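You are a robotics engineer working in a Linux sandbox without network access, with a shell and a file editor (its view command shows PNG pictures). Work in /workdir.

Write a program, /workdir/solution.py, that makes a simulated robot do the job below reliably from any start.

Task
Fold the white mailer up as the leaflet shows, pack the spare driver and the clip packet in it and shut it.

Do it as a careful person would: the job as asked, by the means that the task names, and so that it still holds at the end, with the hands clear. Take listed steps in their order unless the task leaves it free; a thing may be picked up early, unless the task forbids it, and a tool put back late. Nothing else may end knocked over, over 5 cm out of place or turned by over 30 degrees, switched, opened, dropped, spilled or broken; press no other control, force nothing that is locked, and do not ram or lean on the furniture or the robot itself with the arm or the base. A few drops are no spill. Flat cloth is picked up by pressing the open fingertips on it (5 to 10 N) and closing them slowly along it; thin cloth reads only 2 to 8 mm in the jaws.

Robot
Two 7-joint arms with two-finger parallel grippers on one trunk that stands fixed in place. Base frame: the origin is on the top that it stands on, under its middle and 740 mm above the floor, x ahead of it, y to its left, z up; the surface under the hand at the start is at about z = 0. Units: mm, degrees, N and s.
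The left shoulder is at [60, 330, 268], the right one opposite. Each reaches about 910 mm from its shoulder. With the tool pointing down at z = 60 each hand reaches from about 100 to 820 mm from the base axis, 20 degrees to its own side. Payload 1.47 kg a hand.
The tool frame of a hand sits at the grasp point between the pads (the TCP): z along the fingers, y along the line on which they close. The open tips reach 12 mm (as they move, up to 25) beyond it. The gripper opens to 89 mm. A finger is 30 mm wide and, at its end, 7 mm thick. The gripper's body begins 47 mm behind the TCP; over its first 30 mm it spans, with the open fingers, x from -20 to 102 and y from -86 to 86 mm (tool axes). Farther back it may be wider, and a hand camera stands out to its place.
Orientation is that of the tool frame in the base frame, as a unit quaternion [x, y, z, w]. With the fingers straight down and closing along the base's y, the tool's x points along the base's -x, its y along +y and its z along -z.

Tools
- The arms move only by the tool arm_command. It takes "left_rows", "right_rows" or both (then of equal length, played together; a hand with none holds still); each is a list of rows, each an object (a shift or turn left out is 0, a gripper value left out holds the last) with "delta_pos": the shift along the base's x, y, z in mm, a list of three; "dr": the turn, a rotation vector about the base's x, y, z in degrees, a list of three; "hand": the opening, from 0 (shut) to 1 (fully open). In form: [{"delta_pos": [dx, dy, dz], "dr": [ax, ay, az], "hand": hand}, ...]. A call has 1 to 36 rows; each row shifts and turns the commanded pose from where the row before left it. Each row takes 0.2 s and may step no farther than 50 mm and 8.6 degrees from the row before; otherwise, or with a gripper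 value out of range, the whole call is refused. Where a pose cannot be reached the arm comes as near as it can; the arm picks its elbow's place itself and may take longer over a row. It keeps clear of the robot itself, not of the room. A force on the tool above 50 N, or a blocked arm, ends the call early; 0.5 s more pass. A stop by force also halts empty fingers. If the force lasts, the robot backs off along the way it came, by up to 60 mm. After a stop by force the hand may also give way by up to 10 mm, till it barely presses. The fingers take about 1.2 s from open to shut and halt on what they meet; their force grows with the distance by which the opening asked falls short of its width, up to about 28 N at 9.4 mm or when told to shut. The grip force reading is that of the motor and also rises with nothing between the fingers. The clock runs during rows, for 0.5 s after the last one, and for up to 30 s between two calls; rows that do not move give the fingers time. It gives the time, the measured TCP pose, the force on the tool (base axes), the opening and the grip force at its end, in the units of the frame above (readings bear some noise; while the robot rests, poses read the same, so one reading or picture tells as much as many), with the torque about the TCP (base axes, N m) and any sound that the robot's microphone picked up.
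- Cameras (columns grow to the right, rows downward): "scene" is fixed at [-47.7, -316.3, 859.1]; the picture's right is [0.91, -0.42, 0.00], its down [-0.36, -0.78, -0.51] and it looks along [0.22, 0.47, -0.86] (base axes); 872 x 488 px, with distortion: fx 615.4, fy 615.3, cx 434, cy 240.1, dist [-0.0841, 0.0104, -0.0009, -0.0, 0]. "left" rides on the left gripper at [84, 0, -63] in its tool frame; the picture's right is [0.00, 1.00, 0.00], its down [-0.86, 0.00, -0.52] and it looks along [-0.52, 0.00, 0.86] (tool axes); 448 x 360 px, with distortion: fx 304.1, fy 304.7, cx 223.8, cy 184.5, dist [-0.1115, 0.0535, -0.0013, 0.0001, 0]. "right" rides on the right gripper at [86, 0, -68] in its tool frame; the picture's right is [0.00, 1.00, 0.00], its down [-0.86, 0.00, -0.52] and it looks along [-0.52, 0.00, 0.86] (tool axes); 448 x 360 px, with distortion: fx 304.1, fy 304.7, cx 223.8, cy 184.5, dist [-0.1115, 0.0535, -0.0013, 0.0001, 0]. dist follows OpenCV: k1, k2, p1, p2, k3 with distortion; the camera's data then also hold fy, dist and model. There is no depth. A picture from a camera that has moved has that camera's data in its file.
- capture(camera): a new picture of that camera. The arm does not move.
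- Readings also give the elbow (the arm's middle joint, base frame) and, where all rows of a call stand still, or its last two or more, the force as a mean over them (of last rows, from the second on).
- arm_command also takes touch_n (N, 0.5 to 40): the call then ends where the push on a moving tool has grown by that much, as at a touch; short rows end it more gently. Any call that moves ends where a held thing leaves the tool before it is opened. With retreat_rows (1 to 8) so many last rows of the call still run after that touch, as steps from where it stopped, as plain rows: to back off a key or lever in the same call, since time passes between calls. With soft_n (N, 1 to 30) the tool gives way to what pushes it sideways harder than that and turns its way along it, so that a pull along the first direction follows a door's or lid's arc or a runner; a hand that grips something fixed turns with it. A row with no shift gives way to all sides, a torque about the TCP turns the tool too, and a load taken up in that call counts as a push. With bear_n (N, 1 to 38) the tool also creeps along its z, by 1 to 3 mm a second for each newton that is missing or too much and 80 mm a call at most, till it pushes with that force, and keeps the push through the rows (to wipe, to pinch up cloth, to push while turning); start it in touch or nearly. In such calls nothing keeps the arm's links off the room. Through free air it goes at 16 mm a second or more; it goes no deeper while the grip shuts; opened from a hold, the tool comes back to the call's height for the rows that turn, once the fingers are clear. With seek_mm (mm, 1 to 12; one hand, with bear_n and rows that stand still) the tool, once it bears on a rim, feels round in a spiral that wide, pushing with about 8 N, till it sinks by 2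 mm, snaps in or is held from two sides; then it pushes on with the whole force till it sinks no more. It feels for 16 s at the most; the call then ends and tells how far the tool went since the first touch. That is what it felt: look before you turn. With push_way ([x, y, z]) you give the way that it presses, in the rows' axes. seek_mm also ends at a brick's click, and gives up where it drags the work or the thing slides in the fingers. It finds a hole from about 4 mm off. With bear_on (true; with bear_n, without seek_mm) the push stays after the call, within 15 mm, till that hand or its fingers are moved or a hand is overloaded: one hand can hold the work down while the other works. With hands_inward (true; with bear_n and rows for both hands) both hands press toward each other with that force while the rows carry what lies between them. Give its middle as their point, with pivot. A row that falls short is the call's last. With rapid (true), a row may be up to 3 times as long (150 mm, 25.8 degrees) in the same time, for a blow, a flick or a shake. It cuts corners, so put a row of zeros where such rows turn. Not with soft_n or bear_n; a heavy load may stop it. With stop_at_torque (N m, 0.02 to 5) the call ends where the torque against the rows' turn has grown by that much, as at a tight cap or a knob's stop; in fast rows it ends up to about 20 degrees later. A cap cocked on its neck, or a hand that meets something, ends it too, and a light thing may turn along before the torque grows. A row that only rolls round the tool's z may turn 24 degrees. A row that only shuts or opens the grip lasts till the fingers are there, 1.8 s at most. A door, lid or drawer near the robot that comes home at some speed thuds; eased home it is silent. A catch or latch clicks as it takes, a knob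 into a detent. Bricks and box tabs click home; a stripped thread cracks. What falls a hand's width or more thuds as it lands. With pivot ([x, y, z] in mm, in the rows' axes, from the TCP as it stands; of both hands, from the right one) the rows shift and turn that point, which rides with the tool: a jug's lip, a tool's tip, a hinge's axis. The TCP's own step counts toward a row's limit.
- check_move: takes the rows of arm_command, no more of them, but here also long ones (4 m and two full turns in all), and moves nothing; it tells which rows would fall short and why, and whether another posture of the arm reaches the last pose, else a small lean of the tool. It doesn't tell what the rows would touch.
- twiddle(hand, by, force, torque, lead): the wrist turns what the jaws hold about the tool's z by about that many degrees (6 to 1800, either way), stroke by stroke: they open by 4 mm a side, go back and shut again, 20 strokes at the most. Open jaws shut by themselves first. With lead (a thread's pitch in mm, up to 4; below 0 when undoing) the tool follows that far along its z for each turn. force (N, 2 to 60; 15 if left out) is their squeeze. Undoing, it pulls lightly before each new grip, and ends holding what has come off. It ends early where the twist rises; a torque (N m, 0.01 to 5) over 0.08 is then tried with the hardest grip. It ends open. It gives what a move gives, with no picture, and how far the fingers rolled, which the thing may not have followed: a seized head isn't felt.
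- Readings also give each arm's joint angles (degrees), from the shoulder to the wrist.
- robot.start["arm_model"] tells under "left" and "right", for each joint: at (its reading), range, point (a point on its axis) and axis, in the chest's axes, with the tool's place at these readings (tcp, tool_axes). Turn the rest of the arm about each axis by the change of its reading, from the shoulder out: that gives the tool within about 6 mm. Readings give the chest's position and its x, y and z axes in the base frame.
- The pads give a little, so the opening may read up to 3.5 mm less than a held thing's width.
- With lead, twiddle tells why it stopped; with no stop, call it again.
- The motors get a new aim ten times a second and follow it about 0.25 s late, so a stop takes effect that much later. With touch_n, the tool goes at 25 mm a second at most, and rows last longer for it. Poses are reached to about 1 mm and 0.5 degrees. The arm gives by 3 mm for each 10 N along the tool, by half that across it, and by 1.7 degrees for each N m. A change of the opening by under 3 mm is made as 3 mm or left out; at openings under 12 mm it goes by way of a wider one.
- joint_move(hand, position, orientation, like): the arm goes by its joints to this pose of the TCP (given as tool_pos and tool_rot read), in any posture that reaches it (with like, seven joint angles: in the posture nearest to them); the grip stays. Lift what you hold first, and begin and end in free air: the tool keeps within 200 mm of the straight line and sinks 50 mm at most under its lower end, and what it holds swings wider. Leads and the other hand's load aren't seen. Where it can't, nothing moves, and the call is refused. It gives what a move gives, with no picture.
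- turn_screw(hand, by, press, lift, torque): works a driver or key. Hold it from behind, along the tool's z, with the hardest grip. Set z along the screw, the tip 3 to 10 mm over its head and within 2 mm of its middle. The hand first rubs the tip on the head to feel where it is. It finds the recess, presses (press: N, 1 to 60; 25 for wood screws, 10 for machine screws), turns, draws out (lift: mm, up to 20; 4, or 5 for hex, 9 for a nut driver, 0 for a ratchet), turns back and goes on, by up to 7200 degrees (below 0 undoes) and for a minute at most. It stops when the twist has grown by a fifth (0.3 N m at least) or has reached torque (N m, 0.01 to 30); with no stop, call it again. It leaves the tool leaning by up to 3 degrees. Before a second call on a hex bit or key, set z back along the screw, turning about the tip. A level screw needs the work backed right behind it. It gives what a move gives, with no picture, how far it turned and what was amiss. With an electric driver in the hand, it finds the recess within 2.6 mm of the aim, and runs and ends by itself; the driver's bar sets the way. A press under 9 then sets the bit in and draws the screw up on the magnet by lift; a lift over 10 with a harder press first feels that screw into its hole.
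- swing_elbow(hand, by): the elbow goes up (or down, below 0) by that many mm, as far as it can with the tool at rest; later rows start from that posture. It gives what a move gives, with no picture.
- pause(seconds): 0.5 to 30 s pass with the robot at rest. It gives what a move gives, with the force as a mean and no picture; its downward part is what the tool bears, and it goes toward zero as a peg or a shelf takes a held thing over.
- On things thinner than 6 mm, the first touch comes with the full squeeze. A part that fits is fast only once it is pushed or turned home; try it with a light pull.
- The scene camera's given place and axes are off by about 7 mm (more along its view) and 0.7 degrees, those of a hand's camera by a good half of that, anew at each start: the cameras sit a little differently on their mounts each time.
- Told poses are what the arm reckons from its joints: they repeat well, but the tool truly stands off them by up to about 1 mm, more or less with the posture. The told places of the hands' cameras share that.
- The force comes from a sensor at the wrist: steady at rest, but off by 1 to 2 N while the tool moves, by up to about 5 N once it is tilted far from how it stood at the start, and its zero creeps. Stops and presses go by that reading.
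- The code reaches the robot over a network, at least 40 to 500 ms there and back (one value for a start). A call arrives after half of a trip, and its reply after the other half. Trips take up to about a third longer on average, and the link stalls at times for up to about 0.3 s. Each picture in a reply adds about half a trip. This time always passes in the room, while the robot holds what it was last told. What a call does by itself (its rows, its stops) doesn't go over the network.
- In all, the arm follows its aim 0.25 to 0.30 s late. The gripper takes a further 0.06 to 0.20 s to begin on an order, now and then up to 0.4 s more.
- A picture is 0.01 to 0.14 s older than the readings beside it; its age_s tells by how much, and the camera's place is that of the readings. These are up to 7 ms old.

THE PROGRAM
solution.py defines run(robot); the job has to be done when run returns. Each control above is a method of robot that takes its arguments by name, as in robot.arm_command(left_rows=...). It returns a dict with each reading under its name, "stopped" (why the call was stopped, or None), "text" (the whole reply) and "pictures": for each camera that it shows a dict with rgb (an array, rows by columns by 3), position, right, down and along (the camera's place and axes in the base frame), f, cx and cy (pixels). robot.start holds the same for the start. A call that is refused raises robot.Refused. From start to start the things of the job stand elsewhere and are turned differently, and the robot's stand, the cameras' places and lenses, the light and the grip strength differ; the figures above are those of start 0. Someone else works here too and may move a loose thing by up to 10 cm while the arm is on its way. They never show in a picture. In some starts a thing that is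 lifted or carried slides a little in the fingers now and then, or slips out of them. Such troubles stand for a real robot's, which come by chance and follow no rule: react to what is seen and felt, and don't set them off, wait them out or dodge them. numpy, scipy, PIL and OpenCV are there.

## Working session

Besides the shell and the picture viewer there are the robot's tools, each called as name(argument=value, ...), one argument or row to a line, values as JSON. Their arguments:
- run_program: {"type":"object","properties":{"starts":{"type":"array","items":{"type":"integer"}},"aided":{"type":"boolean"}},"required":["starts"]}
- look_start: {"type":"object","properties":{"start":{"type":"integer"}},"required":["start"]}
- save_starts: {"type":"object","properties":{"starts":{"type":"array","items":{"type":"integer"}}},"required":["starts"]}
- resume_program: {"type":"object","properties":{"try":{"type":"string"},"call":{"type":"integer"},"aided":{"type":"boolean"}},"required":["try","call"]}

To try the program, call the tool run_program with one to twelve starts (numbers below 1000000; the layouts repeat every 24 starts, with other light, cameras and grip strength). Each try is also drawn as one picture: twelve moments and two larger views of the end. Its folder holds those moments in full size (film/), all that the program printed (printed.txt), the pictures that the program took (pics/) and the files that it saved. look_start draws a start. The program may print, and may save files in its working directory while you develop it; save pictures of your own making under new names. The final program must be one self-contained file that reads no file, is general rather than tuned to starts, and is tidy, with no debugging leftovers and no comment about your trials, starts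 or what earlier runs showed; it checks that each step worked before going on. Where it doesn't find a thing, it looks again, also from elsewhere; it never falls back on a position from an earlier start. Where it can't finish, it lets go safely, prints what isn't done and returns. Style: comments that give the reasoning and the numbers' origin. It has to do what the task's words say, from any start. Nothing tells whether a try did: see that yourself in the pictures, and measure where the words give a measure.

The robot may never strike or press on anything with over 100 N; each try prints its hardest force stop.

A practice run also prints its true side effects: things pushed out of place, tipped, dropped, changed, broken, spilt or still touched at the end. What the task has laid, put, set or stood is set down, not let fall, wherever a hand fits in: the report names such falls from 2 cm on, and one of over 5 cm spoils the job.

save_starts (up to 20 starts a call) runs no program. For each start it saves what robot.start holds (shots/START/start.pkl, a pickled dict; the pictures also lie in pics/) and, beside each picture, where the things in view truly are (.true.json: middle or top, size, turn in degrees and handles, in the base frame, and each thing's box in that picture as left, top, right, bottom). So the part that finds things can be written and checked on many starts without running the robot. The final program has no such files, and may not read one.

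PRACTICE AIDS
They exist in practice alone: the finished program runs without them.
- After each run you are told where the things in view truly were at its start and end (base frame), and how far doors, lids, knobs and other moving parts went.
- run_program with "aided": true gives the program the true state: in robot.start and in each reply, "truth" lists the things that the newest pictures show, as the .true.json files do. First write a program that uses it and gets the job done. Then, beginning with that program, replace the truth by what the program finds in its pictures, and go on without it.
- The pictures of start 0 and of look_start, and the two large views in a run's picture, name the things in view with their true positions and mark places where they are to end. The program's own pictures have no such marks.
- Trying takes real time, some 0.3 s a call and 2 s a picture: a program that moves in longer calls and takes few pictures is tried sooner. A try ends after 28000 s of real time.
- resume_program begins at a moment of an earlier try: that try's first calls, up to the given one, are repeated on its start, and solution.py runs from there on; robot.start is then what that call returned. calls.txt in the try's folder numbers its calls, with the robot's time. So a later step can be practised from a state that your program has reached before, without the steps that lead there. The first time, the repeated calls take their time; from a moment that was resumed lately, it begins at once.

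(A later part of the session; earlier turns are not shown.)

View /workdir/pics/fin.png

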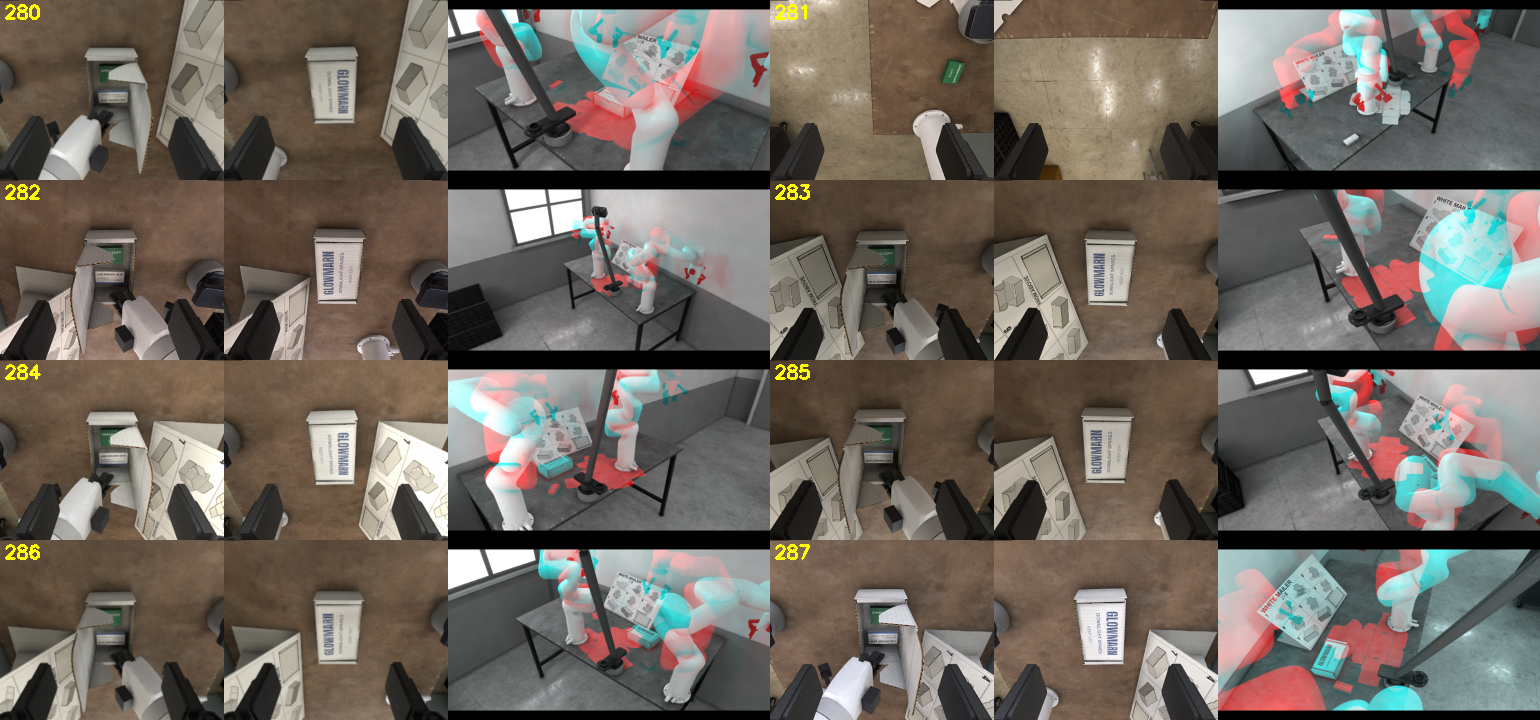

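```bash
cd /workdir && md5sum solution.py old/final_v8.py && python -m py_compile solution.py && wc -l solution.py && echo "--- imports" && grep -nE "^(import|from) " solution.py && echo "--- file access / aids / leftovers" ; grep -nE "\bopen\(|imread|imwrite|pickle|np\.(load|save)|truth|DEV|TODO" solution.py; echo "--- printed"; for d in runs/066_start* runs/067_start* runs/068_start*; do echo "${d#runs/}: $(cut -c1-90 $d/printed.txt | uniq -c | sed 's/^ *//' | tr '\n' '|')"; done
```

```text
952f7d3b243d09c8e7c523f6fc5ba56f  solution.py
952f7d3b243d09c8e7c523f6fc5ba56f  old/final_v8.py
2158 solution.py
--- imports
14:import contextlib
15:import itertools
16:import re
17:from collections import namedtuple
19:import cv2
20:import numpy as np
21:from scipy import ndimage
22:from scipy.optimize import least_squares
23:from scipy.spatial import ConvexHull
24:from scipy.spatial.distance import cdist
25:from scipy.spatial.transform import Rotation
--- file access / aids / leftovers
--- printed
066_start264: 1 The mailer is packed and shut.|
066_start265: 1 Could not pack the clip packet: the clip packet has been moved.|1 The mailer is packed and shut.|
066_start266: 1 The mailer is packed and shut.|
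066_start267: 1 The mailer is packed and shut.|
066_start268: 1 Could not pack the spare driver: the spare driver has been moved.|1 Could not pack the spare driver: the spare driver is not in the jaws.|1 The mailer is packed and shut.|
066_start269: 1 Could not draw the blank out: the clip packet has been moved.|1 The mailer is packed and shut.|
066_start270: 1 The mailer is packed and shut.|
066_start271: 2 Could not pack the spare driver: stopped (left hand): the held thing left the tool; the co|1 The mailer is packed and shut.|
067_start272: 1 The mailer is packed and shut.|
067_start273: 1 The mailer is packed and shut.|
067_start274: 1 The mailer is packed and shut.|
067_start275: 1 The mailer is packed and shut.|
067_start276: 1 The mailer is packed and shut.|
067_start277: 1 The mailer is packed and shut.|
067_start278: 1 The mailer is packed and shut.|
067_start279: 1 The mailer is packed and shut.|
068_start280: 1 Could not draw the blank out: the spare driver is not in the jaws.|1 The mailer is packed and shut.|
068_start281: 5 Could not plan the work: there is no room to fold the mailer.|1 Not done: plan the work, draw the blank out, fold up the back wall, fold up the front wall|
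068_start282: 1 The mailer is packed and shut.|
068_start283: 1 The mailer is packed and shut.|
068_start284: 1 The mailer is packed and shut.|
068_start285: 1 The mailer is packed and shut.|
068_start286: 1 Could not pack the spare driver: the spare driver has been moved.|1 The mailer is packed and shut.|
068_start287: 1 The mailer is packed and shut.|
```

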